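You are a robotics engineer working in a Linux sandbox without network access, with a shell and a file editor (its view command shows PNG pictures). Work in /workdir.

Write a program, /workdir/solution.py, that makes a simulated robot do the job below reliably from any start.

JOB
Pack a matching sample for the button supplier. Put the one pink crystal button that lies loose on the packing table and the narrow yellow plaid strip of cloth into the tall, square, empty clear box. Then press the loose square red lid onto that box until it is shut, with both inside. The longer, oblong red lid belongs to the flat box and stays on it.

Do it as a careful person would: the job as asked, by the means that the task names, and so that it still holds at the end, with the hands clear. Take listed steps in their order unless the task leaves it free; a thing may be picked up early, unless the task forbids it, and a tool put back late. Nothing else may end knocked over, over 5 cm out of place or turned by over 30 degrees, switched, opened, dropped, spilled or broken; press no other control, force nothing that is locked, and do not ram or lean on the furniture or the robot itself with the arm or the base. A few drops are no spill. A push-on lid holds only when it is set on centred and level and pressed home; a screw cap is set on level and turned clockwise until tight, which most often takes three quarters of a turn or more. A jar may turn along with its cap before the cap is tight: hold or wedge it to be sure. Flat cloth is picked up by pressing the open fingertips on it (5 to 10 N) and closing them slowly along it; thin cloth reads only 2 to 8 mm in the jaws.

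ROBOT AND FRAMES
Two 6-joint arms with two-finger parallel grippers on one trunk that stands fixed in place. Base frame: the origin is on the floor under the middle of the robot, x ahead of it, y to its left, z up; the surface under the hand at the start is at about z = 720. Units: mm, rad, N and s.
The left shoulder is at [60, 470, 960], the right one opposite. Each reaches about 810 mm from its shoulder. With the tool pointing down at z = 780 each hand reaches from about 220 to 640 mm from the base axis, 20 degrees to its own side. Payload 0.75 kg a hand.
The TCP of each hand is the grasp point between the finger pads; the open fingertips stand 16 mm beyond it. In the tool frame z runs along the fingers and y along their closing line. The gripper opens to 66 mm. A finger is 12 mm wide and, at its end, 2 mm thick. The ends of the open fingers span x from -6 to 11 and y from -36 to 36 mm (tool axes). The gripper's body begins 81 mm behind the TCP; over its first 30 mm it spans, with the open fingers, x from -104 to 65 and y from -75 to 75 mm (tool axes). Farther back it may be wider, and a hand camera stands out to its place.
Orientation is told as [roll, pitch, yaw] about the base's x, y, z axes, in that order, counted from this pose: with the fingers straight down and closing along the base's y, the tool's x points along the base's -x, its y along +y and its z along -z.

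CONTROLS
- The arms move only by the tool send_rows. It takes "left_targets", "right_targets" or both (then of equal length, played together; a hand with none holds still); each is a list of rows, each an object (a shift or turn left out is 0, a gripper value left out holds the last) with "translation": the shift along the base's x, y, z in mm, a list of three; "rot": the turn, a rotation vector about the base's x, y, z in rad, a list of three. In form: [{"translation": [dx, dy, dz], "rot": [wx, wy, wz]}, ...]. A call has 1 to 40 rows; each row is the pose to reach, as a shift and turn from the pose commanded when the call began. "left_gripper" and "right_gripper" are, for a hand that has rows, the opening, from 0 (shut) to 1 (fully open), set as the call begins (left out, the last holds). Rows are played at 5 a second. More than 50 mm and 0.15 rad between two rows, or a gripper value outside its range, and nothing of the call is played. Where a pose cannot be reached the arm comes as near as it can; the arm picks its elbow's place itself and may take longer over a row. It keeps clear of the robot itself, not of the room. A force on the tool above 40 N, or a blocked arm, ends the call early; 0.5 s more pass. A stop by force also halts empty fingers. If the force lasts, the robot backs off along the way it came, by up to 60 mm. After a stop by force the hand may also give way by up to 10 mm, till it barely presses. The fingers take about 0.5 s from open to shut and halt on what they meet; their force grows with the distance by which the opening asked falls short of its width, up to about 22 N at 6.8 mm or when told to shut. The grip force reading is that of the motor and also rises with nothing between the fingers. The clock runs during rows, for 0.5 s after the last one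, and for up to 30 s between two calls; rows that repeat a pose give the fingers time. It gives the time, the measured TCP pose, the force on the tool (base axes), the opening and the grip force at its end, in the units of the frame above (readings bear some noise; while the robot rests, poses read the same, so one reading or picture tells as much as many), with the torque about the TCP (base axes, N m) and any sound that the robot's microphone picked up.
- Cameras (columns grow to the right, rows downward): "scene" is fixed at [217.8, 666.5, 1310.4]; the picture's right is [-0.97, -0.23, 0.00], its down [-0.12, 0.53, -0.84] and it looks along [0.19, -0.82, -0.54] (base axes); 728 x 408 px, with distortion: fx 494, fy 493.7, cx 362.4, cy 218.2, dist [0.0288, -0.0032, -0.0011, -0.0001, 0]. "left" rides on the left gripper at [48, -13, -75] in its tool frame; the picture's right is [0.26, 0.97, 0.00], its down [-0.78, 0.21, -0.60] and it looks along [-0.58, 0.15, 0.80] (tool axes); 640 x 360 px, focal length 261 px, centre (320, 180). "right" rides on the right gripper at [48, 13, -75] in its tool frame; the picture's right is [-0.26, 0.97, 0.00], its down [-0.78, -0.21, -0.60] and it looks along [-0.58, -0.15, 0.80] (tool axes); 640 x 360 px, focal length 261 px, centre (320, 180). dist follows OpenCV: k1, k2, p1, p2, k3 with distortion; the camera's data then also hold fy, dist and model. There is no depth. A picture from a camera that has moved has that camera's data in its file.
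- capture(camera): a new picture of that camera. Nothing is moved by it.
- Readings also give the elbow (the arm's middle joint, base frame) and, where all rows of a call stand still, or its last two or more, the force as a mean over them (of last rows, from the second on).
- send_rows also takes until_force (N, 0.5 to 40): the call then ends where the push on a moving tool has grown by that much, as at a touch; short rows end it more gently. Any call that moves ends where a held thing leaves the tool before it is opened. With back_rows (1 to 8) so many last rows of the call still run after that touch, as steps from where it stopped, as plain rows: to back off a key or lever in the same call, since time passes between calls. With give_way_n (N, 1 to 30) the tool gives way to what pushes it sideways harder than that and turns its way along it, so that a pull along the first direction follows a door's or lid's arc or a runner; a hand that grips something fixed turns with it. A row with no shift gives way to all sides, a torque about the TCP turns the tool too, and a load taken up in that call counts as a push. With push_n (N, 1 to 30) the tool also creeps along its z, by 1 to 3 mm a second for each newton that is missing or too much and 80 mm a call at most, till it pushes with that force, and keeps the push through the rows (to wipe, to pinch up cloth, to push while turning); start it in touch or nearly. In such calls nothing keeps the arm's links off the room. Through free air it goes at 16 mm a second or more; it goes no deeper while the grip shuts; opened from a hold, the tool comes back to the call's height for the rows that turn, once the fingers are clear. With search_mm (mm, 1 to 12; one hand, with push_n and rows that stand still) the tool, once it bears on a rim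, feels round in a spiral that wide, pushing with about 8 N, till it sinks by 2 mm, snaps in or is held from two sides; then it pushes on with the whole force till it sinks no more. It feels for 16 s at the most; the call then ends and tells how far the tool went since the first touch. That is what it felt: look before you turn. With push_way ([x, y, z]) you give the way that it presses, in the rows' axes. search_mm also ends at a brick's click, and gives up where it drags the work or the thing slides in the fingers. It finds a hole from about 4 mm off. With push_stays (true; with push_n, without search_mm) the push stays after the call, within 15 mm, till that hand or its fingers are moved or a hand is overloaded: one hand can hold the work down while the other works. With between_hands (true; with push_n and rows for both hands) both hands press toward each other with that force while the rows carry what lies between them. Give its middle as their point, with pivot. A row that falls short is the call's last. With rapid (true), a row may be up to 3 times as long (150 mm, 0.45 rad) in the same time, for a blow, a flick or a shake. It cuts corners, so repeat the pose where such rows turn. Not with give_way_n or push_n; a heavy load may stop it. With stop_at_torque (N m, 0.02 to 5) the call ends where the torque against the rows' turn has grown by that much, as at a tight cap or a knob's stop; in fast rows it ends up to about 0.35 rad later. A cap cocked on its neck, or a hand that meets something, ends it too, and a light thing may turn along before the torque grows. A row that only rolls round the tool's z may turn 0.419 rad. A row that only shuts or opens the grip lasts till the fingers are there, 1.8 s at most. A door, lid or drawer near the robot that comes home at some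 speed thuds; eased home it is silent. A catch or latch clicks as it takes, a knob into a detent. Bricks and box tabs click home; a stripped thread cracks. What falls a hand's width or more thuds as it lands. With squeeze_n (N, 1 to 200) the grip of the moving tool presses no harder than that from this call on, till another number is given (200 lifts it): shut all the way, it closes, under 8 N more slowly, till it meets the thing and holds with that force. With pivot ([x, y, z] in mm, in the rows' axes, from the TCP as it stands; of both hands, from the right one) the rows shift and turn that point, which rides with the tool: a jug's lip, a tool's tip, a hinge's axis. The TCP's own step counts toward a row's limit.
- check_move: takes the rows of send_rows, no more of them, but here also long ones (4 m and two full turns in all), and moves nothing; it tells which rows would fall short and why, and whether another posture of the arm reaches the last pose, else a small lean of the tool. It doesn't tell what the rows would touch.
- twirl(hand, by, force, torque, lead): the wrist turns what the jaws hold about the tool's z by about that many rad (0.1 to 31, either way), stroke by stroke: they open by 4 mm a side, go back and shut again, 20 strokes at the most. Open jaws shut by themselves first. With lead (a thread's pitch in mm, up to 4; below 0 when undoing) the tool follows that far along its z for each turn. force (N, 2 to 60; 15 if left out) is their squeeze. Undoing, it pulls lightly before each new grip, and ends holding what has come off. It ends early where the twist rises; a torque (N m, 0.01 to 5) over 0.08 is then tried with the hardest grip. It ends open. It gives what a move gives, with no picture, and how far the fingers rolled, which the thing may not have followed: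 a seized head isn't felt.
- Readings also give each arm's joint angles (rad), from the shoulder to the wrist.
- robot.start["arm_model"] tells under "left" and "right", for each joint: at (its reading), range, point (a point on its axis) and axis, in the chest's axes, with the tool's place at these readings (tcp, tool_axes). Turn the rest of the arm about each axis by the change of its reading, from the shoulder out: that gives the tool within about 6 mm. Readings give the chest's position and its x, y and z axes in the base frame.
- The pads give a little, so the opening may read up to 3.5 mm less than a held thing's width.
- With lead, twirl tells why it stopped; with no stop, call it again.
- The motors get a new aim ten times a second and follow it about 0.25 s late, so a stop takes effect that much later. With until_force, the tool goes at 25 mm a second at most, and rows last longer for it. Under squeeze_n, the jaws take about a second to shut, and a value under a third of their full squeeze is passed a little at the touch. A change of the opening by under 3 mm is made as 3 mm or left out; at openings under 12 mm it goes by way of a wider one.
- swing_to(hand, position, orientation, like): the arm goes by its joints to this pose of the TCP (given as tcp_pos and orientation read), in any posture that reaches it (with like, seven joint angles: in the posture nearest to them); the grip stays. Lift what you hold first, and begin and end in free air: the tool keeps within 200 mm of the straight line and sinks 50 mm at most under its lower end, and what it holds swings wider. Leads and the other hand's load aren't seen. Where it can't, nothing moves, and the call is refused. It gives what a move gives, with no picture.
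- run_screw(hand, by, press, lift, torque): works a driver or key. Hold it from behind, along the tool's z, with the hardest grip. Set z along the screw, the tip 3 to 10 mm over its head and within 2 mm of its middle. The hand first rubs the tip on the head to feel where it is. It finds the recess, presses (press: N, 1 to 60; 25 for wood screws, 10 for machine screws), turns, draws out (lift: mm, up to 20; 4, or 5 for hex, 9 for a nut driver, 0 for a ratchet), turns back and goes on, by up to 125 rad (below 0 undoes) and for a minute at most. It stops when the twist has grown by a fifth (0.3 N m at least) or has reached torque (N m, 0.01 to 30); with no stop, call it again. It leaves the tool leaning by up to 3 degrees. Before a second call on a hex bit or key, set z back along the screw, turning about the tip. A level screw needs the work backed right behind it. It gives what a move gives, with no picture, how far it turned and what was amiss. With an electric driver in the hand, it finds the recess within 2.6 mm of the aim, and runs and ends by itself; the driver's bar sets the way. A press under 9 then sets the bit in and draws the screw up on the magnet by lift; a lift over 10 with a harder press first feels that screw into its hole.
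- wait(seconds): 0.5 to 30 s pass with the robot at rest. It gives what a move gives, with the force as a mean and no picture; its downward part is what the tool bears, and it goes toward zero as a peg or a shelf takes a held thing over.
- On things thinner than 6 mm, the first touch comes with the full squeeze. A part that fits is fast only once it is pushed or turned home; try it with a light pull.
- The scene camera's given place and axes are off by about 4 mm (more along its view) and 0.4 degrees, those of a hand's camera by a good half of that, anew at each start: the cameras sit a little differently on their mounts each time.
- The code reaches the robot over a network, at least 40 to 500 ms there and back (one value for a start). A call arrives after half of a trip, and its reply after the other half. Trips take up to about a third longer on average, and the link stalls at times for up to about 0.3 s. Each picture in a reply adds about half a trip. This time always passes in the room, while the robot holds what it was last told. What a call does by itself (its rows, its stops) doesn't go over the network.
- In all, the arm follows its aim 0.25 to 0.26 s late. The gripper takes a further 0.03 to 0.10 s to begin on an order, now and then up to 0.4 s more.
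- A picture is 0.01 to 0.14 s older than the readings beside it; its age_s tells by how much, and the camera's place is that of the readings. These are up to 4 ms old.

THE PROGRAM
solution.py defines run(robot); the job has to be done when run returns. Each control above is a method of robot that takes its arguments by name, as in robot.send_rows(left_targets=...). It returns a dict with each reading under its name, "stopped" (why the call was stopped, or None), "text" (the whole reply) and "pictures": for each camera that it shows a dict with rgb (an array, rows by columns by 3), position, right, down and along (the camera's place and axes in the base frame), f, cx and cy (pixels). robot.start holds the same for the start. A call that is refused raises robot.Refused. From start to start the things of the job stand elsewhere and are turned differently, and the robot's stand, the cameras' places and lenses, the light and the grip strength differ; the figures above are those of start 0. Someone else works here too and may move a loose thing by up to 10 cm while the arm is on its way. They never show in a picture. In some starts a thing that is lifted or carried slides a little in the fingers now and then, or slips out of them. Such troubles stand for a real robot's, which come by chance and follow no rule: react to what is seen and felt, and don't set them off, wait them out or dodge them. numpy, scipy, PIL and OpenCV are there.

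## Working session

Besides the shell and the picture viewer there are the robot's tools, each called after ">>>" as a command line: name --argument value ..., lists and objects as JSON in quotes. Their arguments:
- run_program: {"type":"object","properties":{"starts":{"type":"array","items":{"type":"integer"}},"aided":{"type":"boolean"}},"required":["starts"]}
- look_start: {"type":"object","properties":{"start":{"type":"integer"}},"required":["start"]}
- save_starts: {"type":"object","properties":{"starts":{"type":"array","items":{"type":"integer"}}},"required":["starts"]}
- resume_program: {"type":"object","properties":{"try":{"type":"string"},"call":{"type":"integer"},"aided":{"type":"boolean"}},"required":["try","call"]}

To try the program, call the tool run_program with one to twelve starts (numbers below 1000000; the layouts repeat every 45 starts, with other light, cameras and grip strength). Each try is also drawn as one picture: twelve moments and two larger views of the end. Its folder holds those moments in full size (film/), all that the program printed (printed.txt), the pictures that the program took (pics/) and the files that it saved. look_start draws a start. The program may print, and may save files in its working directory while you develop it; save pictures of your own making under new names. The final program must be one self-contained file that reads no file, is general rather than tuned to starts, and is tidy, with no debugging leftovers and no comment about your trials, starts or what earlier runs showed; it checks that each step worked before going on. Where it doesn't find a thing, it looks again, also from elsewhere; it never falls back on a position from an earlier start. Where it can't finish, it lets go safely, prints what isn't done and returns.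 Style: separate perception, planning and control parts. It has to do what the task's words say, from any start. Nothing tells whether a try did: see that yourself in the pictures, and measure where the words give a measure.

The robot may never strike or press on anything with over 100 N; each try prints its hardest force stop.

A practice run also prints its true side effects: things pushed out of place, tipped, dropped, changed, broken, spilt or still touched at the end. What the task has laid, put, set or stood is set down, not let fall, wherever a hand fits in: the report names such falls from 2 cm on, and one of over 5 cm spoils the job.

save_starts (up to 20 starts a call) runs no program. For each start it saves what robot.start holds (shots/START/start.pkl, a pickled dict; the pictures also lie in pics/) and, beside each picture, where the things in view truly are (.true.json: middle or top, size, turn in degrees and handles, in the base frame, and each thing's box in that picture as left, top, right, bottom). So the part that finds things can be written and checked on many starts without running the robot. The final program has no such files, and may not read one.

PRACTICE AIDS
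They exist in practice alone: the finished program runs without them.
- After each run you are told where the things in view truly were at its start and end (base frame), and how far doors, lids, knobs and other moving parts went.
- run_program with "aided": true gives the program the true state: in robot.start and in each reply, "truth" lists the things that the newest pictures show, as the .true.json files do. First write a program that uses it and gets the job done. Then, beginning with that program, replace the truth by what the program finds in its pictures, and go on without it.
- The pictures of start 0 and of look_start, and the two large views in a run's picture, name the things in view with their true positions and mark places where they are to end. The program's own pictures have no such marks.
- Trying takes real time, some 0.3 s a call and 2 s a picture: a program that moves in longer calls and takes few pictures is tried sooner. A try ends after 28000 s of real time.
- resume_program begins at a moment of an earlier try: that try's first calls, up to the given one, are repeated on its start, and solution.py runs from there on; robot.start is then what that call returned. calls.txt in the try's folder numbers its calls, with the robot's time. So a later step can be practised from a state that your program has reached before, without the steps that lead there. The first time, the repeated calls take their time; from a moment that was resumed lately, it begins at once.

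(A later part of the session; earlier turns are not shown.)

```bash
cd /workdir && cat src/c_plan.py
```

```text
# ======================================================================================
# Planning
# ======================================================================================

Prism = namedtuple("Prism", "pose half_x half_y radius top")
PLATFORM = Prism(shift(-328), 500, 900, 1, 835)
LONGEST_STRETCH = 577.0
TRAVEL_HEIGHT = TABLE + 135
AIM = np.array([0.0, -0.27, 0.963])


def outline_distance(prism, points):
    """How far points lie outside a prism's outline, seen from above."""
    local = np.abs(transform(invert(prism.pose), points)[..., :2])
    beyond = local - [prism.half_x - prism.radius, prism.half_y - prism.radius]
    return np.linalg.norm(np.maximum(beyond, 0), axis=-1) + np.minimum(beyond.max(axis=-1), 0) - prism.radius


def hand_points(opening):
    """Points on the fingers, the rail and the cameras, in the hand's frame."""
    sections = ((0, -5, 5, 2), (-16, -10, 9, 8), (-40, -19, 17, 15), (-66, -30, 26, 25), (-96, -26, 20, 26))
    points = [(x, sign * (opening / 2 + y), z) for z, back, front, thick in sections
              for x, y, sign in product((back, front), (0, thick), (1, -1))]
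    points += product((-35, 25), (-76, -38, 0, 38, 76), (-96, -116))
    points += product((40, 62), (-25, 0, 25), (-89, -110))
    points += product((-116, -90, -60), (-22, 22), (-113, -156))
    return np.array(points, float)


def hand_pose(position, yaw, lean=0.0, toward=0.0):
    """Fingers down and turned by yaw, then leant so that they point a little toward a bearing."""
    return shift(*position) @ turn(lean * np.sin(toward), -lean * np.cos(toward)) @ turn(z=yaw) @ DOWN


def backed_off(pose, distance):
    return pose @ shift(z=-distance)


def edge_grip(edge, flip, out, height, lean=0.0, along=0.0):
    """The hand astride one of the four edges of a square thing, in that thing's frame."""
    return turn(z=edge * np.pi / 2) @ shift(along, out, height) @ turn(y=-lean) @ turn(z=flip * np.pi) @ DOWN


def box_prism(box):
    return Prism(box, 62, 62, 27, TABLE + BOX_HEIGHT + 8)


class Planner:
    """Chooses hand poses and the box's path from the estimates; it moves nothing."""

    def __init__(self, chains, world):
        self.chains, self.world = chains, world

    def obstacles(self, *names):
        sizes = {"box": (60, 60, 26, BOX_HEIGHT), "lid": (63, 63, 28, 17), "oblong lid": (86, 50, 29, 10)}
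        prisms = []
        for name in names or sizes:
            if self.world.knows(name) and not self.world.holder[name]:
                pose, (*outline, height) = self.world.pose(name), sizes[name]
                prisms.append(Prism(upright(*pose[:3, 3], yaw_of(pose)), *outline, pose[2, 3] + height))
        return prisms

    def clearance(self, pose, opening, obstacles):
        points = transform(pose, hand_points(opening))
        return min(np.maximum(outline_distance(prism, points), points[:, 2] - prism.top).min()
                   for prism in [PLATFORM, *obstacles])

    def may_fit(self, side, pose, opening, obstacles, margin):
        return 200 < self.chains[side].stretch(pose) < LONGEST_STRETCH and self.clearance(pose, opening, obstacles) > margin

    def fits(self, side, pose, opening=66, obstacles=(), margin=5):
        return self.may_fit(side, pose, opening, obstacles, margin) and self.chains[side].posture(pose) is not None

    def nearer_side(self, point):
        return min(SIDES, key=lambda side: self.chains[side].range_to(point))

    def parking(self, side):
        sign = np.sign(self.chains[side].shoulder[1])
        return hand_pose([290, 400 * sign, 1000], 0.0)

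    def eased(self, side, pose):
        """The pose, leant outward as little as brings it into reach."""
        bearing = self.chains[side].bearing(pose[:3, 3])
        for lean in np.arange(0, 50, 4) * DEGREE:
            leant = placed_at(turn(lean * np.sin(bearing), -lean * np.cos(bearing)) @ pose, pose[:3, 3])
            if self.chains[side].stretch(leant) < LONGEST_STRETCH:
                break
        return leant

    def _aimed(self, side, target, distance, attitude):
        mount = self.world.pose(side)
        return placed_at(attitude, target - attitude[:3, :3] @ transform(mount, AIM * distance))

    def viewpoint(self, side, target, distance=300, roll=0.0, sway=0.0):
        """A pose from which the hand's camera sees a point clear of the fingers, or None."""
        bearing = self.chains[side].bearing(target)
        for lean, share, farther in product(np.arange(0, 50, 8) * DEGREE, (1, 0.6, 0), (0, 50)):
            attitude = turn(sway * np.cos(bearing), sway * np.sin(bearing)) @ hand_pose(
                [0, 0, 0], bearing + share * roll, lean, bearing)
            pose = self._aimed(side, target, distance + farther, attitude)
            if pose[2, 3] > TRAVEL_HEIGHT - 10 and self.fits(side, pose, 66, self.obstacles(), 25):
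                return pose
        return None

    def lookout(self, side, box):
        """A viewpoint on the box that leaves the other hand room to work over it, or None."""
        target = box[:3, 3] + [0, 0, 75]
        inward = -np.sign(self.chains[side].shoulder[1]) * np.pi / 2
        room = [Prism(box, 185, 185, 185, 2000)]
        for distance, lean, share in product((390, 440, 490), np.array([24, 32, 40]) * DEGREE, (0.3, 0.7, 1, 0)):
            toward = inward + share * (self.chains[side].bearing(target) - inward)
            pose = self._aimed(side, target, distance, hand_pose([0, 0, 0], toward, lean, toward))
            if pose[2, 3] > TRAVEL_HEIGHT and self.fits(side, pose, 66, room, 5):
                return pose
        return None

    def _first_grasp(self, options, opening):
        """Of (cost, side, pose) options at the table, the cheapest that the hand can take."""
        obstacles = self.obstacles()
        for margin, (_, side, pose) in product((14, 6), sorted(options, key=lambda option: option[0])):
            if all(self.fits(side, backed_off(pose, back), opening, obstacles, margin) for back in (0, 45)):
                return side, pose
        return None, None

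    def _leans(self, side, point):
        """(lean, bearing) pairs: upright, or leant outward, toward the robot or away from the box."""
        bearings = [self.chains[side].bearing(point), np.pi]
        if self.world.knows("box"):
            bearings.append(np.arctan2(*(self.world.pose("box")[:2, 3] - point[:2])[::-1]))
        return [(0.0, 0.0), *product(np.array([10, 18, 26, 34, 42]) * DEGREE, bearings)]

    def button_grasp(self, button, strip, opening):
        options = []
        for side in SIDES:
            bearing = self.chains[side].bearing(button)
            for (lean, toward), yaw in product(self._leans(side, button), np.arange(-12, 12) * 15 * DEGREE):
                pose = hand_pose(button, yaw, lean, toward)
                if abs(pose[2, 1]) > 0.06:
                    continue
                pose = pose @ shift(x=np.clip(7 * pose[2, 0], -3, 3))
                pose[2, 3] = TABLE + 5 * abs(pose[2, 0])
                cost = lean / DEGREE + 4 * abs(wrap(yaw - bearing)) + 0.05 * self.chains[side].range_to(button)
                if strip is not None:
                    local = np.abs(transform(invert(pose), strip.points))
                    cost += 2 * np.sum((local[:, 0] < 7) & (local[:, 1] < opening / 2 + 5))
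                options.append((cost, side, pose))
        return self._first_grasp(options, opening)

    def strip_grasp(self, strip, opening):
        """Both fingertips on the cloth, closing along it, where it will hang shortest."""
        half = len(strip.depth) // 2
        spots = strip.points[:, :2] - strip.middle[:2] + half
        hang = np.linalg.norm(spots[:, None] - spots, axis=2).max(axis=1)
        steps = np.linspace(-1, 1, 9)[:, None] * (opening / 2 + 2)
        options = []
        for yaw in np.arange(-24, 24) * 7.5 * DEGREE:
            lines = spots[:, None] + steps * [-np.sin(yaw), np.cos(yaw)]
            depth = np.minimum(sample(strip.depth, lines[..., ::-1]), 6)
            merit = depth.min(axis=1) + depth.mean(axis=1) - 0.15 * hang
            spot = strip.points[np.argmax(merit)]
            for side, lean in product(SIDES, np.array([0, 10, -10, 20, -20, 32, -32]) * DEGREE):
                pose = hand_pose([*spot[:2], TABLE + 5 * abs(np.sin(lean))], yaw, lean, yaw)
                roll = wrap(yaw - self.chains[side].bearing(spot))
                cost = -8 * merit.max() + abs(lean) / DEGREE + 3 * abs(roll) + 0.05 * self.chains[side].range_to(spot)
                options.append((cost, side, pose))
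        return self._first_grasp(options, opening)

    def release_pose(self, side, box, hand, height, offset):
        """The upright hand inside the box, turned as little as may be from how it is, or None."""
        bearing = self.chains[side].bearing(box[:3, 3])
        wanted = bearing + np.clip(wrap(yaw_of(hand @ invert(DOWN)) - bearing), -1.2, 1.2)
        yaws = yaw_of(box) + np.arange(8) * np.pi / 4
        for yaw in sorted(yaws, key=lambda yaw: abs(wrap(yaw - wanted))):
            pose = hand_pose([*box[:2, 3], TABLE + height], yaw) @ shift(*offset)
            if self.fits(side, pose, 36, self.obstacles("lid", "oblong lid")):
                return pose
        return None

    def box_route(self, box, cost, obstacles, loose):
        """Poses along a free path to the spot of least cost; cost(x, y) is infinite where unfit."""
        cells = np.stack(np.meshgrid(np.arange(240, 730, 5.0), np.arange(-220, 330, 5.0), indexing="ij"), axis=-1)
        cells = np.concatenate([cells, np.zeros_like(cells[..., :1])], axis=-1)
        attitude = turn(z=yaw_of(box))
        rim = transform(attitude, rounded_ring(62, 62, 27, 0))[::2]
        room = np.full(cells.shape[:2], 500.0)
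        for prism in obstacles:
            room = np.minimum(room, outline_distance(prism, cells[..., None, :] + rim).min(axis=-1))
        space = room.copy()
        if len(loose):
            gaps = outline_distance(box_prism(attitude), loose - cells[..., None, :]).min(axis=-1)
            room, space = np.minimum(room, gaps + 5), np.minimum(space, gaps - 25)

        def least_room(starts, ends):
            lines = starts[:, None] + np.linspace(0, 1, 40)[:, None] * (ends - starts)[:, None]
            return sample(room, (lines[..., 1::-1] - cells[0, 0, 1::-1]) / 5).min(axis=1)

        start = box[None, :3, 3] * [1, 1, 0]
        needed = min(10.0, least_room(start, start)[0] - 1)
        spots = cells.reshape(-1, 3)
        costs = cost(spots) + 8 * np.maximum(14 - space.ravel(), 0) + np.where(room.ravel() > 2, 0, np.inf)
        corners = np.vstack([start, cells[::5, ::5].reshape(-1, 3)])
        corners = corners[least_room(np.broadcast_to(start, corners.shape), corners) > needed]
        for index in np.argsort(costs)[:300]:
            goal = spots[index]
            free = corners[least_room(corners, np.broadcast_to(goal, corners.shape)) > min(needed, room.flat[index] - 1)]
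            if np.isfinite(costs[index]) and len(free):
                corner = free[np.argmin(np.linalg.norm(free - start, axis=1) * 1.01 + np.linalg.norm(free - goal, axis=1))]
                legs = [np.linspace(a, b, int(np.linalg.norm(b - a) / 12) + 2)[1:] for a, b in ((start[0], corner), (corner, goal))]
                return [placed_at(box, [x, y, TABLE]) for x, y, _ in np.vstack([start, *legs])]
        return None

    def slide_grip(self, route, height, opening, obstacles):
        """The arm and edge grip that slide the box farthest along a route, and the part they cover."""
        travelled = np.cumsum([0] + [flat_distance(a, b) for a, b in zip(route, route[1:])])
        styles = [(lean * DEGREE, 0) for lean in (0, 18, -18, 28, -28, 36, -36)]
        styles += [(sign * 45 * DEGREE, -sign * along) for sign, along in product((1, -1), (0, 15))]
        options = []
        for side, edge, flip, (lean, along) in product(SIDES, range(4), range(2), styles):
            grip = edge_grip(edge, flip, BOX_WALL, height(lean), lean, along)
            count = 0
            while count < len(route) and self.may_fit(side, route[count] @ grip, opening, obstacles, 8):
                count += 1
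            if count > 1:
                stretch = max(self.chains[side].stretch(route[k] @ grip) for k in (0, count - 1))
                merit = travelled[count - 1] + 40 * (count == len(route)) - 30 * lean ** 2 - 0.2 * max(stretch - 540, 0)
                options.append((merit - 2 * (flip != (lean < 0)), side, grip, count))
        for _, side, grip, count in sorted(options, key=lambda option: -option[0]):
            ends = [backed_off(route[k] @ grip, back) for k, back in product((0, count - 1), (0, 45))]
            postures = [self.chains[side].posture(pose) for pose in ends]
            if all(joints is not None for joints in postures) and np.ptp([joints[5] for joints in postures]) < 2:
                return side, grip, route[:count]
        return None, None, None

    def lid_path(self, side, box, lid_in_hand):
        """Hand poses that hook the tilted lid over a corner of the box, draw it across and level it."""
        to_hand = invert(lid_in_hand)
        bearing = self.chains[side].bearing(box[:3, 3])
        options = []
        for quarter, corner in product(range(4), product((1, -1), repeat=2)):
            low = np.array([*corner, 0]) / np.sqrt(2)
            if low @ to_hand[:3, 3] < 15:
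                continue
            frame = box @ turn(z=quarter * np.pi / 2)
            stages = ((13, 132, 11), (13, 107, 11), (-9, 107, 11), (-13, 101, 6), (-17, 95, 1), (-19, 91, 0))
            lids = [frame @ shift(*(low * out + [0, 0, z])) @ turn(*np.cross([0, 0, tilt * DEGREE], low))
                    for out, z, tilt in stages]
            outward = -(frame[:3, :3] @ low)[:2] @ [np.cos(bearing), np.sin(bearing)]
            stretch = self.chains[side].stretch(lids[-1] @ to_hand)
            options.append((0.02 * max(stretch - 520, 0) - outward, [lid @ to_hand for lid in lids]))
        for _, poses in sorted(options, key=lambda option: option[0]):
            if all(self.fits(side, poses[k], 22) for k in (0, 1, -1)):
                return poses
        return None

    def lid_grip(self, side, lid, box, opening):
        """The rim grip that is best backed from below and also serves to set the lid on, or None."""
        under = [prism for prism in self.obstacles("oblong lid", "box")
                 if outline_distance(prism, lid[:3, 3]) < 0 and prism.top > lid[2, 3] - 30]
        options = []
        for edge, flip in product(range(4), range(2)):
            grip = edge_grip(edge, flip, LID_RIM, LID_RECESS)
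            pressed = transform(lid, grip[:3, 3] * 0.8)
            backing = min([max(outline_distance(prism, pressed), -10) for prism in under], default=0)
            joints = self.chains[side].posture(lid @ grip)
            if joints is not None and all(self.fits(side, backed_off(lid @ grip, back), opening,
                                                    self.obstacles("oblong lid", "box"), -1 if under else 6) for back in (0, 45)):
                path = self.lid_path(side, box, invert(grip))
                if path is not None:
                    options.append((backing + abs(self.chains[side].posture(path[0])[5] - joints[5]), grip))
        return min(options, key=lambda option: option[0])[1] if options else None

    def free_spot(self, side, hand, load):
        """A hand pose near the given one that sets a load, given in the hand's frame, on the bare table."""
        options = []
        for x, y in product(np.arange(280, 520, 20), np.arange(-300, 320, 20)):
            pose = upright(x, y, TABLE, yaw_of(hand @ load)) @ invert(load)
            if all(outline_distance(prism, [x, y, TABLE]) > 85 for prism in self.obstacles()):
                options.append((flat_distance(pose, hand), side, pose))
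        return self._first_grasp(options, 33)[1]
```

```bash
cd /workdir && cat src/d_act.py
```

```text
# ======================================================================================
# Control
# ======================================================================================

class Mishap(Trouble):
    """Something went wrong that another try may put right."""


class Link:
    """The line to the robot: keeps the newest readings and what has been heard."""

    def __init__(self, robot):
        self.robot, self.reading, self.heard = robot, robot.start, ""
        self.white = {camera: table_white(data["rgb"]) for camera, data in robot.start["pictures"].items()}

    def joints(self):
        return {side: np.array(self.reading[side + "_joint angles"])[Kinematics.JOINTS] for side in SIDES}

    def send(self, side, rows, opening):
        """Plays rows; returns why they did not all run, or None."""
        order = {side + "_targets": rows}
        if opening is not None:
            order[side + "_gripper"] = min(opening / 66, 1.0)
        try:
            self.reading = self.robot.send_rows(**order)
        except self.robot.Refused as refusal:
            raise Mishap(f"a move was refused: {refusal}")
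        self.heard += str(self.reading.get("heard") or "")
        return self.reading["stopped"] or ("out of reach" if "out of reach" in self.reading["text"] else None)

    def picture(self, camera):
        data = self.robot.capture(camera=camera)["pictures"][camera]
        return Picture(camera, data, self.joints(), self.white[camera])


class Arm:
    """Moves one hand to true poses, leading each joint by its sag and by its friction."""

    FRICTION = np.array([0.15, 1.15, 0.35, 0.15, 0.25, 0.2]) * DEGREE

    def __init__(self, side, link, chain, world):
        self.side, self.link, self.chain, self.world = side, link, chain, world
        self.command = self.aim = self._joints()
        self.sag, self.direction = np.zeros(6), np.zeros(6)

    def _joints(self):
        return self.link.joints()[self.side]

    def pose(self):
        return self.chain.hand(self._joints() + self.world.offsets(self.side))

    def opening(self):
        return self.link.reading[self.side + "_opening"]

    def upward_force(self):
        return self.link.reading[self.side + "_force"][2]

    def _leg(self, start, goal, pace):
        """True joint angles along a straight line of the fingertips."""
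        end = self.chain.posture(goal)
        if end is None:
            end = self.chain.solve(goal, start)
        if end is None or self.chain.stretch(goal) > 597 or np.any(np.clip(end, *self.chain.limits) != end):
            raise Mishap(f"the {self.side} hand cannot reach where it should go")
        first, swing = self.chain.hand(start), np.abs(end - start).max()
        count = int(max(np.linalg.norm(goal[:3, 3] - first[:3, 3]) / pace, swing / min(0.13, pace / 130))) + 1
        for share in np.arange(1, count + 1) / count:
            between, pose = start + share * (end - start), blend(first, goal, share)
            if abs(end - start)[3:].max() > 1.2:
                pose = placed_at(self.chain.hand(between), pose[:3, 3])
            joints = self.chain.solve(pose, between) if self.chain.stretch(pose) < 597 else None
            yield between if joints is None else joints

    def _play(self, commands, opening):
        poses = [self.chain.hand(self.command)]
        reached = []
        for command in commands + commands[-1:]:
            last, pose = poses[-1], self.chain.hand(command)
            step = step_between(last, pose)
            count = int(max(np.linalg.norm(step[:3]) / 48, np.linalg.norm(step[3:]) / 0.145)) + 1
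            poses += [blend(last, pose, (k + 1) / count) for k in range(count)]
            reached += [command] * count
        for first in range(0, len(reached), 40):
            steps = [step_between(poses[first], pose) for pose in poses[first + 1:first + 41]]
            rows = [{"translation": step[:3].tolist(), "rot": step[3:].tolist()} for step in steps]
            stop = self.link.send(self.side, rows, opening)
            if stop:
                self.aim, self.direction = self._joints(), np.zeros(6)
                self.command = self.aim + self.sag
                raise Mishap(f"the {self.side} hand was stopped: {stop}")
        self.command = commands[-1]

    def move(self, *goals, pace=35, opening=None, touching=False):
        """Goes through the poses at pace mm a row; returns the last one's miss, in base axes."""
        offsets = self.world.offsets(self.side)
        path = [(self.aim if touching else self._joints()) + offsets]
        for goal in goals:
            path += self._leg(path[-1], goal, pace)
        commands, anchor = [], path[0]
        for joints in path[1:]:
            moved = np.abs(joints - anchor) > 0.06 * DEGREE
            self.direction = np.where(moved, np.sign(joints - anchor), self.direction)
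            anchor = np.where(moved, joints, anchor)
            commands.append(joints - offsets + self.sag + self.direction * self.FRICTION)
        self._play(commands, opening)
        self.aim = path[-1] - offsets
        if not touching:
            self.sag = self.command - self._joints() - self.direction * self.FRICTION
            self.aim = self._joints()
        return self.pose()[:3, 3] - goals[-1][:3, 3]

    def grip(self, opening):
        self._play([self.command], opening)
        return self.opening()

    def approach(self, goal, stops, pace=12):
        """Comes in along the fingers, halting at these distances to learn the joints' lag."""
        for back in stops:
            miss = self.move(backed_off(goal, back), pace=min(pace, max(4, back / 2)))
            if miss[2] > 8:
                raise Mishap(f"the {self.side} hand met something on its way down")

    def touch_down(self, goal, force):
        """Lowers the fingertips step by step until they press on a surface near a pose."""
        free, height, push = np.clip(self.upward_force(), 3, 8), 9.0, 0.0
        while push < force:
            height -= 3 if push < 2 else 1.5
            if height < -22:
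                raise Mishap(f"the {self.side} hand found nothing to touch")
            self.move(shift(z=height) @ goal, pace=4, touching=True)
            push = self.upward_force() - free

    def withdraw(self, distance=45, pace=8):
        """Draws the hand back along its fingers, or straight up where that is out of reach."""
        pose = self.pose()
        goal = backed_off(pose, distance)
        self.move(goal if self.chain.stretch(goal) < 595 else shift(z=distance) @ pose, pace=pace)
```

```bash
cd /workdir && cat src/e_job.py; cat src/z_dev.py src/z_cheat.py build.sh
```

```text
# ======================================================================================
# The job
# ======================================================================================

Load = namedtuple("Load", "name least most carry_height")
BUTTON = Load("button", 9.0, 15.5, TABLE + 135)
STRIP = Load("strip", 0.6, 9.0, TABLE + 175)
LID = Load("lid", 8.0, 14.0, TABLE + 150)
TRIES = 5
PACKING_RANGE = 560.0
LID_RANGE = 565.0


def other_side(side):
    return SIDES[1 - SIDES.index(side)]


class Job:
    def __init__(self, robot):
        self.link = Link(robot)
        self.chains = {side: Kinematics(robot.start, side) for side in SIDES}
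        self.world = World(robot.start, self.chains, self.link.joints())
        self.planner = Planner(self.chains, self.world)
        self.arms = {side: Arm(side, self.link, self.chains[side], self.world) for side in SIDES}
        self.parked, self.calibrated = set(), set()
        self.loose = {"button": None, "strip": None}
        self.packed, self.shut = set(), False
        self.held = None
        self.box_home = self.box_last = None

    # ---- moving about

    def travel(self, side, goal, height=TRAVEL_HEIGHT, **options):
        """Rises above everything, crosses over and comes down to a pose."""
        arm, waypoints = self.arms[side], []
        here = arm.pose()
        self.parked.discard(side)
        if flat_distance(here, goal) > 25 or np.linalg.norm(step_between(here, goal)[3:]) > 0.3:
            for pose in (here, goal):
                if pose[2, 3] < height - 8:
                    above = backed_off(pose, min((height - pose[2, 3]) / -pose[2, 2], 60) * (pose[0, 3] < 270))
                    waypoints.append(self.planner.eased(side, placed_at(above, [*above[:2, 3], height])))
        return arm.move(*waypoints, goal, **options)

    def park(self, side):
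        if side not in self.parked:
            self.travel(side, self.planner.parking(side), pace=25 if self.holding(side) else 45,
                        opening=None if self.holding(side) else 66)
            self.parked.add(side)

    def holding(self, side):
        return self.held is not None and self.held[0] == side

    def make_way(self, side):
        """Parks the other arm."""
        self.park(other_side(side))

    # ---- looking

    def observe(self, camera):
        """Takes a picture and refines everything that shows in it; returns it and the names seen."""
        picture = self.link.picture(camera)
        self.world.begin(picture)
        seen = {name for name in SHAPES if self.world.track(picture, name)}
        if seen:
            seen |= {name for name in set(SHAPES) - seen if self.world.track(picture, name)}
        return picture, seen

    def look_at(self, side, target, distance=300, roll=0.0, sway=0.0):
        pose = self.planner.viewpoint(side, target, distance, roll, sway)
        if pose is None:
            return None, set()
        self.make_way(side)
        self.travel(side, pose, opening=None if self.holding(side) else 66)
        return self.observe(side)

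    def overview(self):
        for side in SIDES:
            if not self.holding(side):
                self.park(side)
        picture = self.link.picture("scene")
        self.world.begin(picture)
        return picture

    def search(self, side, guess, from_overview):
        """Hand pictures in which to seek a thing: at a guess, where the overview suggests, then all over."""
        def views():
            if guess is not None:
                yield side, guess, 300, 0.0
                yield side, guess, 380, 0.7
            for point in from_overview(self.overview())[:2]:
                yield self.planner.nearer_side(point) if side not in self.calibrated else side, point, 340, 0.0
            for x, y in product((450, 300, 580), (60, -120, 240)):
                point = np.array([x, y, TABLE + 30.0])
                yield self.planner.nearer_side(point), point, 400, 0.0

        for hand, point, distance, roll in views():
            picture, seen = self.look_at(hand, point, distance, roll)
            if picture is not None:
                yield picture, seen

    def middle_of(self, name):
        return transform(self.world.pose(name), SHAPES[name].hull.mean(axis=0) * (0.75 if name == "box" else 1))

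    def locate(self, name, side):
        """Measures a lid or the box with a hand's camera, searching if it is not where expected."""
        def suggestions(picture):
            return [pose[:3, 3] + [0, 0, 45 * (name == "box")] for pose in self.world.candidates(picture, name)]

        guess = self.middle_of(name) if self.world.knows(name) else None
        for picture, seen in self.search(side, guess, suggestions):
            if name in seen or self.world.find(picture, name):
                return
        raise Trouble(f"the {name} was not found")

    def calibrate(self, side, name):
        """Views a thing from several sides, which shows how far this arm's readings are off."""
        self.locate(name, side)
        for roll, sway, distance in ((-1.3, 0, 270), (0, 0.35, 260), (1.3, 0, 270), (0.3, -0.35, 330)):
            picture, seen = self.look_at(side, self.middle_of(name), distance, roll, sway)
            if picture is not None and name == "lid" and "oblong lid" not in seen:
                self.world.find(picture, "oblong lid")
        self.calibrated.add(side)

    def box_pose(self):
        """The box as last measured; once it is shut, its lid shows that best."""
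        box = self.world.pose("box")
        if self.shut:
            lid = self.world.pose("lid")
            return upright(*lid[:2, 3], TABLE, yaw_of(box) + wrap(yaw_of(lid) - yaw_of(box), np.pi / 2))
        return upright(*box[:2, 3], TABLE, yaw_of(box))

    def note_box(self):
        """Records a sighting.  A move that was not the robot's doing gives the box a new place."""
        box = self.box_pose()
        if self.box_home is None:
            self.box_home = box
        elif self.box_last is not None and flat_distance(box, self.box_last) > 18:
            self.box_home = upright(*(self.box_home + box - self.box_last)[:3, 3],
                                    yaw_of(self.box_home) + yaw_of(box) - yaw_of(self.box_last))
        self.box_last = box
        return box

    def expect_box(self, box):
        """After a touch the box, with its lid if shut, is known only roughly."""
        self.world.put("box", box, 5, 0.3, 0.1, 3)
        if self.shut:
            self.world.put("lid", box @ shift(z=LID_SEAT - 1), 5, 1, 0.5, 3)
        self.box_last = None

    def locate_box(self, side=None):
        self.locate("lid" if self.shut else "box", side or self.planner.nearer_side(self.middle_of("box")))
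        return self.note_box()

    def watch_box(self, side):
        """Sets a hand where its camera sees the box, and measures the box from there."""
        for _ in range(2):
            pose = self.planner.lookout(side, self.box_pose())
            if pose is None:
                break
            self.travel(side, pose, opening=66)
            if self.sees_box(side):
                return self.box_pose()
            self.locate_box(side)
        raise Mishap("the box cannot be watched")

    def sees_box(self, side):
        picture, seen = self.observe(side)
        if "box" in seen or self.world.find(picture, "box"):
            self.note_box()
            return True
        return False

    def sight(self, name, picture):
        """Looks for the button or the strip in a picture; returns its middle, or None."""
        camera = self.world.camera(picture)
        found = (find_button if name == "button" else find_strip)(picture, camera)
        if found is None:
            return None
        self.loose[name] = found
        return self.place_of(name)

    def place_of(self, name):
        found = self.loose[name]
        return found.middle if isinstance(found, Strip) else found

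    def seek(self, name):
        def suggestions(picture):
            middle = self.sight(name, picture)
            return [] if middle is None else [middle]

        guess = self.place_of(name)
        side = "left" if guess is None else self.planner.nearer_side(guess)
        for picture, _ in self.search(side, guess, suggestions):
            if self.sight(name, picture) is not None:
                return
        raise Trouble(f"the {name} was not found")

    def points_of(self, name):
        found = self.loose[name]
        return np.empty((0, 3)) if found is None else found.points[::4] if name == "strip" else found[None]

    def is_in_box(self, name):
        points = self.points_of(name)
        return len(points) > 0 and np.mean(outline_distance(box_prism(self.box_pose()), points) < -5) > 0.95

    def survey(self):
        picture = self.overview()
        for name in SHAPES:
            if not self.world.find(picture, name):
                for pose in self.world.candidates(picture, name)[:1]:
                    self.world.assume(name, pose)
        for name in self.loose:
            self.sight(name, picture)
        self.calibrate("right", "lid")
        self.calibrate("left", "box")
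        self.note_box()
        for name in self.loose:
            self.seek(name)

    # ---- sliding the box

    def slide_box(self, route):
        """Pinches the box's wall, or its lid's rim, and slides it along as much of a route as one grip can."""
        def height(lean):
            return LID_SEAT - 1 + LID_RECESS + 5 * abs(np.sin(lean)) if self.shut else BOX_HEIGHT - 13 + 6 * lean ** 2

        obstacles = self.planner.obstacles(*["oblong lid", "lid"][:2 - self.shut])
        side, grip, route = self.planner.slide_grip(route, height, 33, obstacles)
        if side is None:
            raise Trouble("the box is out of reach")
        arm, box = self.arms[side], self.locate_box(side)
        if flat_distance(box, route[0]) > 10 or abs(wrap(yaw_of(box) - yaw_of(route[0]))) > 0.15:
            return
        self.travel(side, backed_off(box @ grip, 45), opening=33)
        self.observe(side)
        box = self.box_pose()
        self.expect_box(box)
        arm.approach(box @ grip, (28, 9) if self.shut else (28, 9, 0))
        if self.shut:
            arm.touch_down(box @ grip, 3)
        least, most = (LID.least, LID.most) if self.shut else (2, 10)
        if not least < arm.grip(0) < most:
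            raise Mishap("the fingers missed the box's edge")
        try:
            arm.move(*(shift(z=2) @ pose @ grip for pose in route[1:]), pace=13, touching=True)
            arm.move(shift(z=grip[2, 3] + TABLE - 1 - arm.pose()[2, 3]) @ self.chains[side].hand(arm.aim + self.world.offsets(side)), pace=4, touching=True)
        finally:
            slid = arm.pose() @ invert(grip)
            self.expect_box(upright(*slid[:2, 3], TABLE, yaw_of(slid)))
        arm.grip(28)
        arm.withdraw()
        self.locate_box(side)

    def position_box(self, ranges):
        """Sees to it that the box stands within these ranges of the shoulders, and if easy of both."""
        def cost(spots):
            total = np.linalg.norm(spots - box[:3, 3] * [1, 1, 0], axis=1) + 5 * np.maximum(305 - spots[:, 0], 0)
            for side, limit in (("left", PACKING_RANGE), ("right", LID_RANGE), *ranges.items()):
                reach = np.linalg.norm(spots[:, :2] - self.chains[side].shoulder[:2], axis=1)
                total += 4 * np.maximum(reach - limit + 12, 0)
                total[(reach > ranges.get(side, np.inf) - 5) | (spots[:, 0] < 275)] = np.inf
            return total

        for _ in range(TRIES):
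            box = self.box_pose()
            if box[0, 3] > 265 and all(self.chains[side].range_to(box[:3, 3]) < limit for side, limit in ranges.items()):
                return
            loose = np.vstack([np.empty((0, 3)), *(self.points_of(name) for name in set(self.loose) - self.packed)])
            route = self.planner.box_route(box, cost, self.planner.obstacles("lid", "oblong lid"), loose)
            if route is None:
                break
            self.slide_box(route)
        raise Trouble("the box could not be brought into reach")

    def restore_box(self):
        """Slides the box back to its place."""
        obstacles = self.planner.obstacles(*["oblong lid", "lid"][:2 - self.shut])
        self.locate_box()
        for tolerance in (22, 30, 38, 42):
            box, home = self.box_pose(), self.box_home
            twist = wrap(yaw_of(home) - yaw_of(box))
            if flat_distance(box, home) < tolerance and abs(twist) < 18 * DEGREE:
                return
            route = self.planner.box_route(box, lambda spots: 10 * np.linalg.norm(spots[:, :2] - home[:2, 3], axis=1),
                                           obstacles, [])
            if route is None:
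                break
            self.slide_box([pose @ turn(z=twist * k / (len(route) - 1)) for k, pose in enumerate(route)])
        raise Trouble("the box is not back in its place")

    # ---- packing

    def check_hold(self):
        side, load = self.held
        if not load.least < self.arms[side].opening() < load.most:
            raise Mishap(f"the {load.name} is not in the fingers")

    def plan_pick(self, name):
        if name == "button":
            strip = None if "strip" in self.packed else self.loose["strip"]
            return self.planner.button_grasp(self.loose["button"], strip, 32)
        return self.planner.strip_grasp(self.loose["strip"], 30)

    def pick(self, load):
        """Picks up the button or the strip; returns the hand and the strip's overhang in its frame."""
        name = load.name
        side, grasp = self.plan_pick(name)
        if side is None:
            raise Trouble(f"the {name} is out of reach")
        self.position_box({side: PACKING_RANGE})
        side, grasp = self.plan_pick(name)
        if side is None:
            raise Mishap(f"the {name} cannot be grasped where it lies")
        arm, expected = self.arms[side], self.points_of(name).mean(axis=0)
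        self.make_way(side)
        self.travel(side, backed_off(grasp, 45), opening=32 if load is BUTTON else 30)
        picture, _ = self.observe(side)
        camera = self.world.camera(picture)
        if load is BUTTON:
            button = find_button(picture, camera)
            if button is None or np.linalg.norm(button - expected) > 12:
                raise Mishap("the button is no longer where it was")
            grasp = shift(*(button - expected)) @ grasp
        else:
            line = transform(invert(camera) @ grasp, [[(0, y, 0) for y in np.linspace(-10, 10, 9)]])
            if sample(picture.is_plain, picture.project(line)).mean() > 0.3:
                raise Mishap("the strip is no longer where it was")
        arm.approach(grasp, (24, 10))
        arm.touch_down(grasp, 3 if load is BUTTON else 7)
        for opening in (0,) if load is BUTTON else (22, 14, 0):
            arm.grip(opening)
        self.held = side, load
        self.check_hold()
< truncated lines 335-345 >
... self.planner.release_pose(side, box, arm.pose(), 14 if load is BUTTON else 21, offset)
            if inside is None:
                self.set_down()
                raise Mishap("the box is out of this hand's reach")
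            above = self.planner.eased(side, placed_at(inside, [*inside[:2, 3], load.carry_height]))
            self.travel(side, above, load.carry_height, pace=22)
            self.check_hold()
            if not self.sees_box(watcher):
                raise Mishap("the box is no longer where it was")
            if flat_distance(box, self.box_pose()) < 4:
                break
            box = self.box_pose()
        else:
            raise Mishap("the box does not stand still")
        self.expect_box(box)
        arm.move(self.planner.eased(side, placed_at(inside, [*inside[:2, 3], TABLE + BOX_HEIGHT + 8])), pace=12)
        arm.approach(inside, (50, 14, 0))
        arm.grip(26 if load is BUTTON else 34)
        self.held, self.loose[load.name] = None, box[:3, 3] if load is BUTTON else Strip(box[:3, 3], np.empty((0, 3)), None)
        arm.move(backed_off(inside, 75), self.planner.eased(side, placed_at(inside, [*inside[:2, 3], TRAVEL_HEIGHT])), pace=12)
        self.watch_box(watcher)

    def pack(self, load):
        if self.held is None:
            self.seek(load.name)
            if not self.is_in_box(load.name):
                self.pick(load)
        if self.held is not None:
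            self.deposit()
            self.seek(load.name)
        if not self.is_in_box(load.name):
            raise Mishap(f"the {load.name} does not lie in the box")
        self.packed.add(load.name)

    # ---- the lid

    def pick_lid(self):
        self.locate("lid", "right")
        side = self.planner.nearer_side(self.world.pose("lid")[:3, 3] - [0, 150, 0])
        self.position_box({side: LID_RANGE})
        self.locate("lid", side)
        grip = self.planner.lid_grip(side, self.world.pose("lid"), self.box_pose(), 33)
        if grip is None:
            raise Trouble("the lid cannot be grasped where it lies")
        arm = self.arms[side]
        self.travel(side, backed_off(self.world.pose("lid") @ grip, 50), opening=33)
        self.observe(side)
        grasp = self.world.pose("lid") @ grip
        arm.approach(grasp, (25, 9))
        arm.touch_down(grasp, 3)
        arm.grip(0)
        self.held = side, LID
        self.world.put("lid", invert(grip), 3, 3, 3, 2, holder=side)
        self.check_hold()
        arm.withdraw(16, pace=4)
        arm.move(self.planner.eased(side, placed_at(grasp, [*grasp[:2, 3], LID.carry_height])), pace=10)
        self.check_hold()

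    def measure_held_lid(self, side):
        """Measures the lid in the fingers, where it may have slid, and the box beneath it."""
        self.world.put("lid", self.world.pose("lid"), 4, 3, 4, 4, holder=side)
        self.observe(side)
        picture, seen = self.observe(other_side(side))
        if "lid" not in seen:
            self.world.put("lid", self.world.pose("lid"), 10, 8, 10, 10, holder=side)
            if not self.world.track(picture, "lid"):
                raise Mishap("the lid cannot be seen in the fingers")
        if "box" not in seen and not self.world.find(picture, "box"):
            raise Mishap("the box is no longer where it was")
        return self.note_box()

    def set_lid_on(self):
        side = self.held[0]
        arm = self.arms[side]
        box = self.watch_box(other_side(side))
        for attempt in range(TRIES):
            path = self.planner.lid_path(side, box, self.world.pose("lid"))
            if path is None:
                self.set_down()
                raise Mishap("the box is out of reach for the lid")
            if attempt and np.abs(step_between(arm.pose(), path[0]) / np.repeat([8, 0.08], 3)).max() < 1:
                break
            self.travel(side, path[0], LID.carry_height, pace=16)
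            self.check_hold()
            box = self.measure_held_lid(side)
        else:
            raise Mishap("the lid does not come to rest over the box")
        arm.move(shift(z=10) @ path[1], pace=5)
        arm.move(path[1], pace=4)
        self.check_hold()
        self.expect_box(box)
        arm.move(*path[2:], pace=3, touching=True)
        self.check_hold()
        lid = arm.pose() @ self.world.pose("lid")
        arm.grip(22)
        self.held = None
        self.expect_box(upright(*lid[:2, 3], TABLE, yaw_of(box)))
        self.world.put("lid", upright(*lid[:2, 3], TABLE + LID_SEAT, yaw_of(lid)), 6, 4, 4, 4)
        arm.withdraw(45, pace=6)
        self.observe(other_side(side))

    def lid_is_on(self):
        lid, box = self.world.pose("lid"), self.world.pose("box")
        return (flat_distance(lid, box) < 6 and tilt_of(lid) < 4 * DEGREE and abs(lid[2, 3] - TABLE - LID_SEAT) < 5
                and abs(wrap(yaw_of(lid) - yaw_of(box), np.pi / 2)) < 6 * DEGREE)

    def press_lid(self):
        """Presses on the lid's middle, harder step by step, until it snaps home."""
        middle = self.world.pose("lid")[:3, 3]
        side = self.planner.nearer_side(middle - [0, 100, 0])
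        arm = self.arms[side]
        self.make_way(side)
        top = hand_pose([*middle[:2], TABLE + LID_SEAT + LID_RECESS], self.chains[side].bearing(middle))
        top = shift(z=-45) @ self.planner.eased(side, shift(z=45) @ top)
        self.travel(side, shift(z=40) @ top, opening=0)
        arm.move(shift(z=10) @ top, pace=8)
        self.expect_box(self.box_pose())
        self.world.put("lid", self.world.pose("lid"), 5, 2, 1.5, 3)
        for depth in (10, 17, 24):
            if "snap" not in self.link.heard:
                arm.move(shift(z=-depth) @ top, pace=4, touching=True)
        arm.move(shift(z=40) @ top, pace=8)

    def close_box(self):
        if self.held is None and not self.lid_is_on():
            self.pick_lid()
        if self.held is not None:
            self.link.heard = ""
            self.set_lid_on()
            self.locate("lid", "right")
        if not self.lid_is_on():
            raise Mishap("the lid does not sit on the box")
        self.press_lid()
        if "snap" not in self.link.heard:
            raise Mishap("the lid did not snap home")
        self.shut = True

    # ---- when a step fails

    def set_down(self):
        """Puts what is held on a bare spot of the table."""
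        side, load = self.held
        arm = self.arms[side]
        resting = self.world.pose("lid") @ shift(z=-9) if load is LID else DOWN @ shift(z=-3 if load is BUTTON else -15)
        self.make_way(side)
        pose = self.planner.free_spot(side, arm.pose(), resting)
        if pose is None:
            raise Trouble(f"there is no room to put the {load.name} down")
        self.travel(side, backed_off(pose, 45), load.carry_height, pace=18)
        arm.approach(pose, (15, 0))
        self.release()

    def release(self):
        """Opens a hand whose load is down or gone, and notes roughly where that load is."""
        side, load = self.held
        arm, self.held = self.arms[side], None
        if load is LID:
            self.world.put("lid", arm.pose() @ self.world.pose("lid"), 6, 6, 5, 5)
        else:
            below = np.array([*arm.pose()[:2, 3], TABLE])
            self.loose[load.name] = below if load is BUTTON else Strip(below, np.empty((0, 3)), None)
        arm.grip(26)

    def recover(self):
        """Frees hands that hold nothing of use and raises both above the things."""
        if self.held is not None and not self.held[1].least < self.arms[self.held[0]].opening() < self.held[1].most:
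            self.release()
        for side, arm in self.arms.items():
            if arm.pose()[2, 3] < TRAVEL_HEIGHT - 10:
                if not self.holding(side):
                    arm.grip(max(arm.opening(), 24))
                arm.withdraw(40)
                pose = arm.pose()
                arm.move(self.planner.eased(side, placed_at(pose, [*pose[:2, 3], max(pose[2, 3], TRAVEL_HEIGHT)])), pace=15)

    def persist(self, step, *arguments):
        for attempt in range(TRIES):
            try:
                if attempt:
                    self.recover()
                return step(*arguments)
            except Mishap as mishap:
                print(f"Trying again: {mishap}.")
                last = mishap
        raise Trouble(str(last))

    def tidy_up(self):
        if self.held is not None:
            self.set_down()
            self.recover()
        for side in SIDES:
            self.park(side)

    def undone(self):
        missing = [f"the {name} is not in the box" for name in self.loose if name not in self.packed]
        return missing + ["the lid is not shut"] * (not self.shut)


def run(robot):
    job = Job(robot)
    troubles = []
    try:
        job.persist(job.survey)
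        job.persist(job.pack, BUTTON)
        job.persist(job.pack, STRIP)
        job.persist(job.close_box)
    except Trouble as trouble:
        troubles.append(str(trouble))
    for step in (job.recover, job.tidy_up) * bool(troubles) + (job.restore_box,) * (job.box_home is not None) + (job.tidy_up,):
        try:
            job.persist(step)
        except Trouble as trouble:
            troubles.append(str(trouble))
    print("Not done: " + "; ".join(job.undone() + troubles) + "." if troubles else "Done: the box is packed and shut.")


# ---- development logging (not part of the final program)
import pickle, time, traceback, zlib
np.set_printoptions(suppress=True, precision=1, linewidth=200)
LOG = []; TRUTH = {}; EV = []
def note(*a):
    EV.append(' '.join(str(x) for x in a))
class Spy:
    def __init__(s, robot): s.r = robot; s.start = robot.start; s.Refused = robot.Refused; LOG.append(('start', None, s.slim(robot.start))); s.truth(robot.start)
    def slim(s, rep):
        rep = dict(rep); rep['pictures'] = {k: {**v, 'rgb': None} for k, v in rep.get('pictures', {}).items()}; rep['truth'] = [x for x in rep.get('truth', []) if 'lilac' not in x['name'] and x['centre'][1] < 400]; return rep
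    def truth(s, rep):
        for x in rep.get('truth', []):
            n = {'tall lidded box': 'box', 'plaid strip': 'strip', 'crystal button': 'button'}.get(x['name'], x['name'])
            if n == 'lid' and x['size'][0] > 150: n = 'oblong lid'
            if n == 'button' and x['centre'][1] > 370 and x['centre'][0] > 440 or n == 'lid' and x['centre'][1] > 350: continue
            TRUTH[n] = x
    def send_rows(s, **k):
        rep = s.r.send_rows(**k); LOG.append(('send', k, s.slim(rep)))
        if rep.get('heard') or rep['stopped']: note('   !!', rep.get('heard'), rep['stopped'])
        return rep
    def capture(s, **k):
        rep = s.r.capture(**k); LOG.append(('cap', k, s.slim(rep))); s.truth(rep); return rep
def wrap_method(cls, name, after):
    f = getattr(cls, name)
    def g(self, *a, **k):
        r = f(self, *a, **k); after(self, r, *a, **k); return r
    setattr(cls, name, g)
def before_method(cls, name):
    f = getattr(cls, name)
    def g(self, *a, **k):
        note(f'== {name} #{len(LOG)-1} t={self.link.reading["time_s"]}', *[getattr(x, 'name', x) for x in a if isinstance(x, (str, Load, dict))]); return f(self, *a, **k)
    setattr(cls, name, g)
FITS = []
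def _match(w, fit, picture, name): FITS.append(f'{name[:3]}:' + ('-' if fit is None else f'{fit.support:.2f}/{fit.coverage:.2f}/{fit.surprise:.0f}'))
def _observe(j, r, camera):
    o = []
    for n in sorted(r[1]):
        p = j.world._locate(n, r[0].joints, j.world.state)[0]; t = TRUTH.get(n)
        if n != 'oblong lid': o.append(f"{n}{p[:3,3]} y{yaw_of(p)/DEGREE:.0f} t{tilt_of(p)/DEGREE:.1f}" + (f" T{t['centre']} y{t['yaw']} t{t['tilt']}" if t else ''))
    note(f'  see #{len(LOG)-1}', camera, *FITS[-6:][:3], *o); FITS.clear()
def _move(a, miss, *goals, **k): note(f'  mv #{len(LOG)-1}', a.side[0], goals[-1][:3, 3], 'miss', miss, 'op', a.opening(), 'F', a.link.reading[a.side + '_force'], 'str', round(a.chain.stretch(goals[-1])), 'touch' if k.get('touching') else '')
def _sight(j, r, name, picture): note('  sight', name, picture.camera, r, TRUTH.get(name, {}).get('centre', ''))
wrap_method(World, 'match', _match); wrap_method(Job, 'observe', _observe); wrap_method(Arm, 'move', _move); wrap_method(Job, 'sight', _sight)
wrap_method(Arm, 'grip', lambda a, r, o: note('  grip', a.side[0], o, '->', r))
wrap_method(World, 'find', lambda w, r, p, n: (note('  find', n, p.camera, r, *FITS[-6:], w.pose(n)[:3, 3] if r else ''), FITS.clear()))
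for _n in 'survey calibrate slide_box position_box restore_box pick deposit pack pick_lid set_lid_on press_lid close_box set_down recover'.split(): before_method(Job, _n)
_run = run; _print = print
def print(*a): note('PRINT', *a); _print(*a)
def run(robot):
    t0 = time.process_time()
    try: _run(Spy(robot))
    except Exception: note(traceback.format_exc()); _print(traceback.format_exc()[-600:])
    finally:
        note('cpu', time.process_time() - t0)
        open('events.txt', 'w').write('\n'.join(EV) + '\n')
        if type(robot).__name__ != 'Fake': pickle.dump(LOG, open('log.pkl', 'wb'))


# ---- truth-seeded world (development only)
FRESH = set(); _truth = Spy.truth
def _fresh(s, rep):
    old = dict(TRUTH); TRUTH.clear(); _truth(s, rep); FRESH.clear(); FRESH.update(TRUTH)
    for k, v in old.items(): TRUTH.setdefault(k, v)
Spy.truth = _fresh
def true_pose(w, n):
    t = TRUTH[n]; c = list(t['centre']); yaw = t['yaw'] * DEGREE; step = SHAPES[n].symmetry
    yaw = yaw + step * round(((yaw_of(w.pose(n)) if w.knows(n) else 0) - yaw) / step)
    if n == 'box': c[2] = TABLE
    if n == 'oblong lid': c[2] = 779.5
    p = upright(*c, yaw)
    if n == 'lid' and 5 < t['tilt'] < 9 and 785 < c[2] < 795: p = placed_at(turn(1.2 * DEGREE, -6.5 * DEGREE) @ p, c)
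    return p
_begin = World.begin
def begin(w, p):
    _begin(w, p)
    for n in SHAPES:
        if n in FRESH and not w.holder.get(n): w.put(n, true_pose(w, n), 0.6, 0.6, 0.4, 0.6)
World.begin = begin
def track(w, p, n):
    fit = w.match(p, n) if w.knows(n) else None
    if fit is not None and fit.support > 0.85 and fit.coverage > 0.3 and fit.surprise < 30: w.absorb(p, n, fit); return True
    return w.knows(n) and n in FRESH
World.track = track
World.find = lambda w, p, n: n in FRESH
World.candidates = lambda w, p, n: [true_pose(w, n)] if n in TRUTH else []
_fb = find_button
def find_button(p, c):
    r = _fb(p, c)
    if 'button' not in FRESH: return None
    t = np.array([*TRUTH['button']['centre'][:2], TABLE + 2.6]); return r if r is not None and np.linalg.norm(r - t) < 10 else t
_cal = Job.calibrate
def calibrate(j, side, name):
    if side == 'left': _cal(j, side, 'lid')
    _cal(j, side, name)
Job.calibrate = calibrate
#!/bin/bash
cd /workdir; cat src/a_base.py src/b_see.py src/c_plan.py src/d_act.py src/e_job.py > solution.py
[ -n "$1" ] && cat src/z_dev.py >> solution.py
[ "$1" = cheat ] && cat src/z_cheat.py >> solution.py
python3 -c "import ast;ast.parse(open('solution.py').read())"; wc -l solution.py
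```

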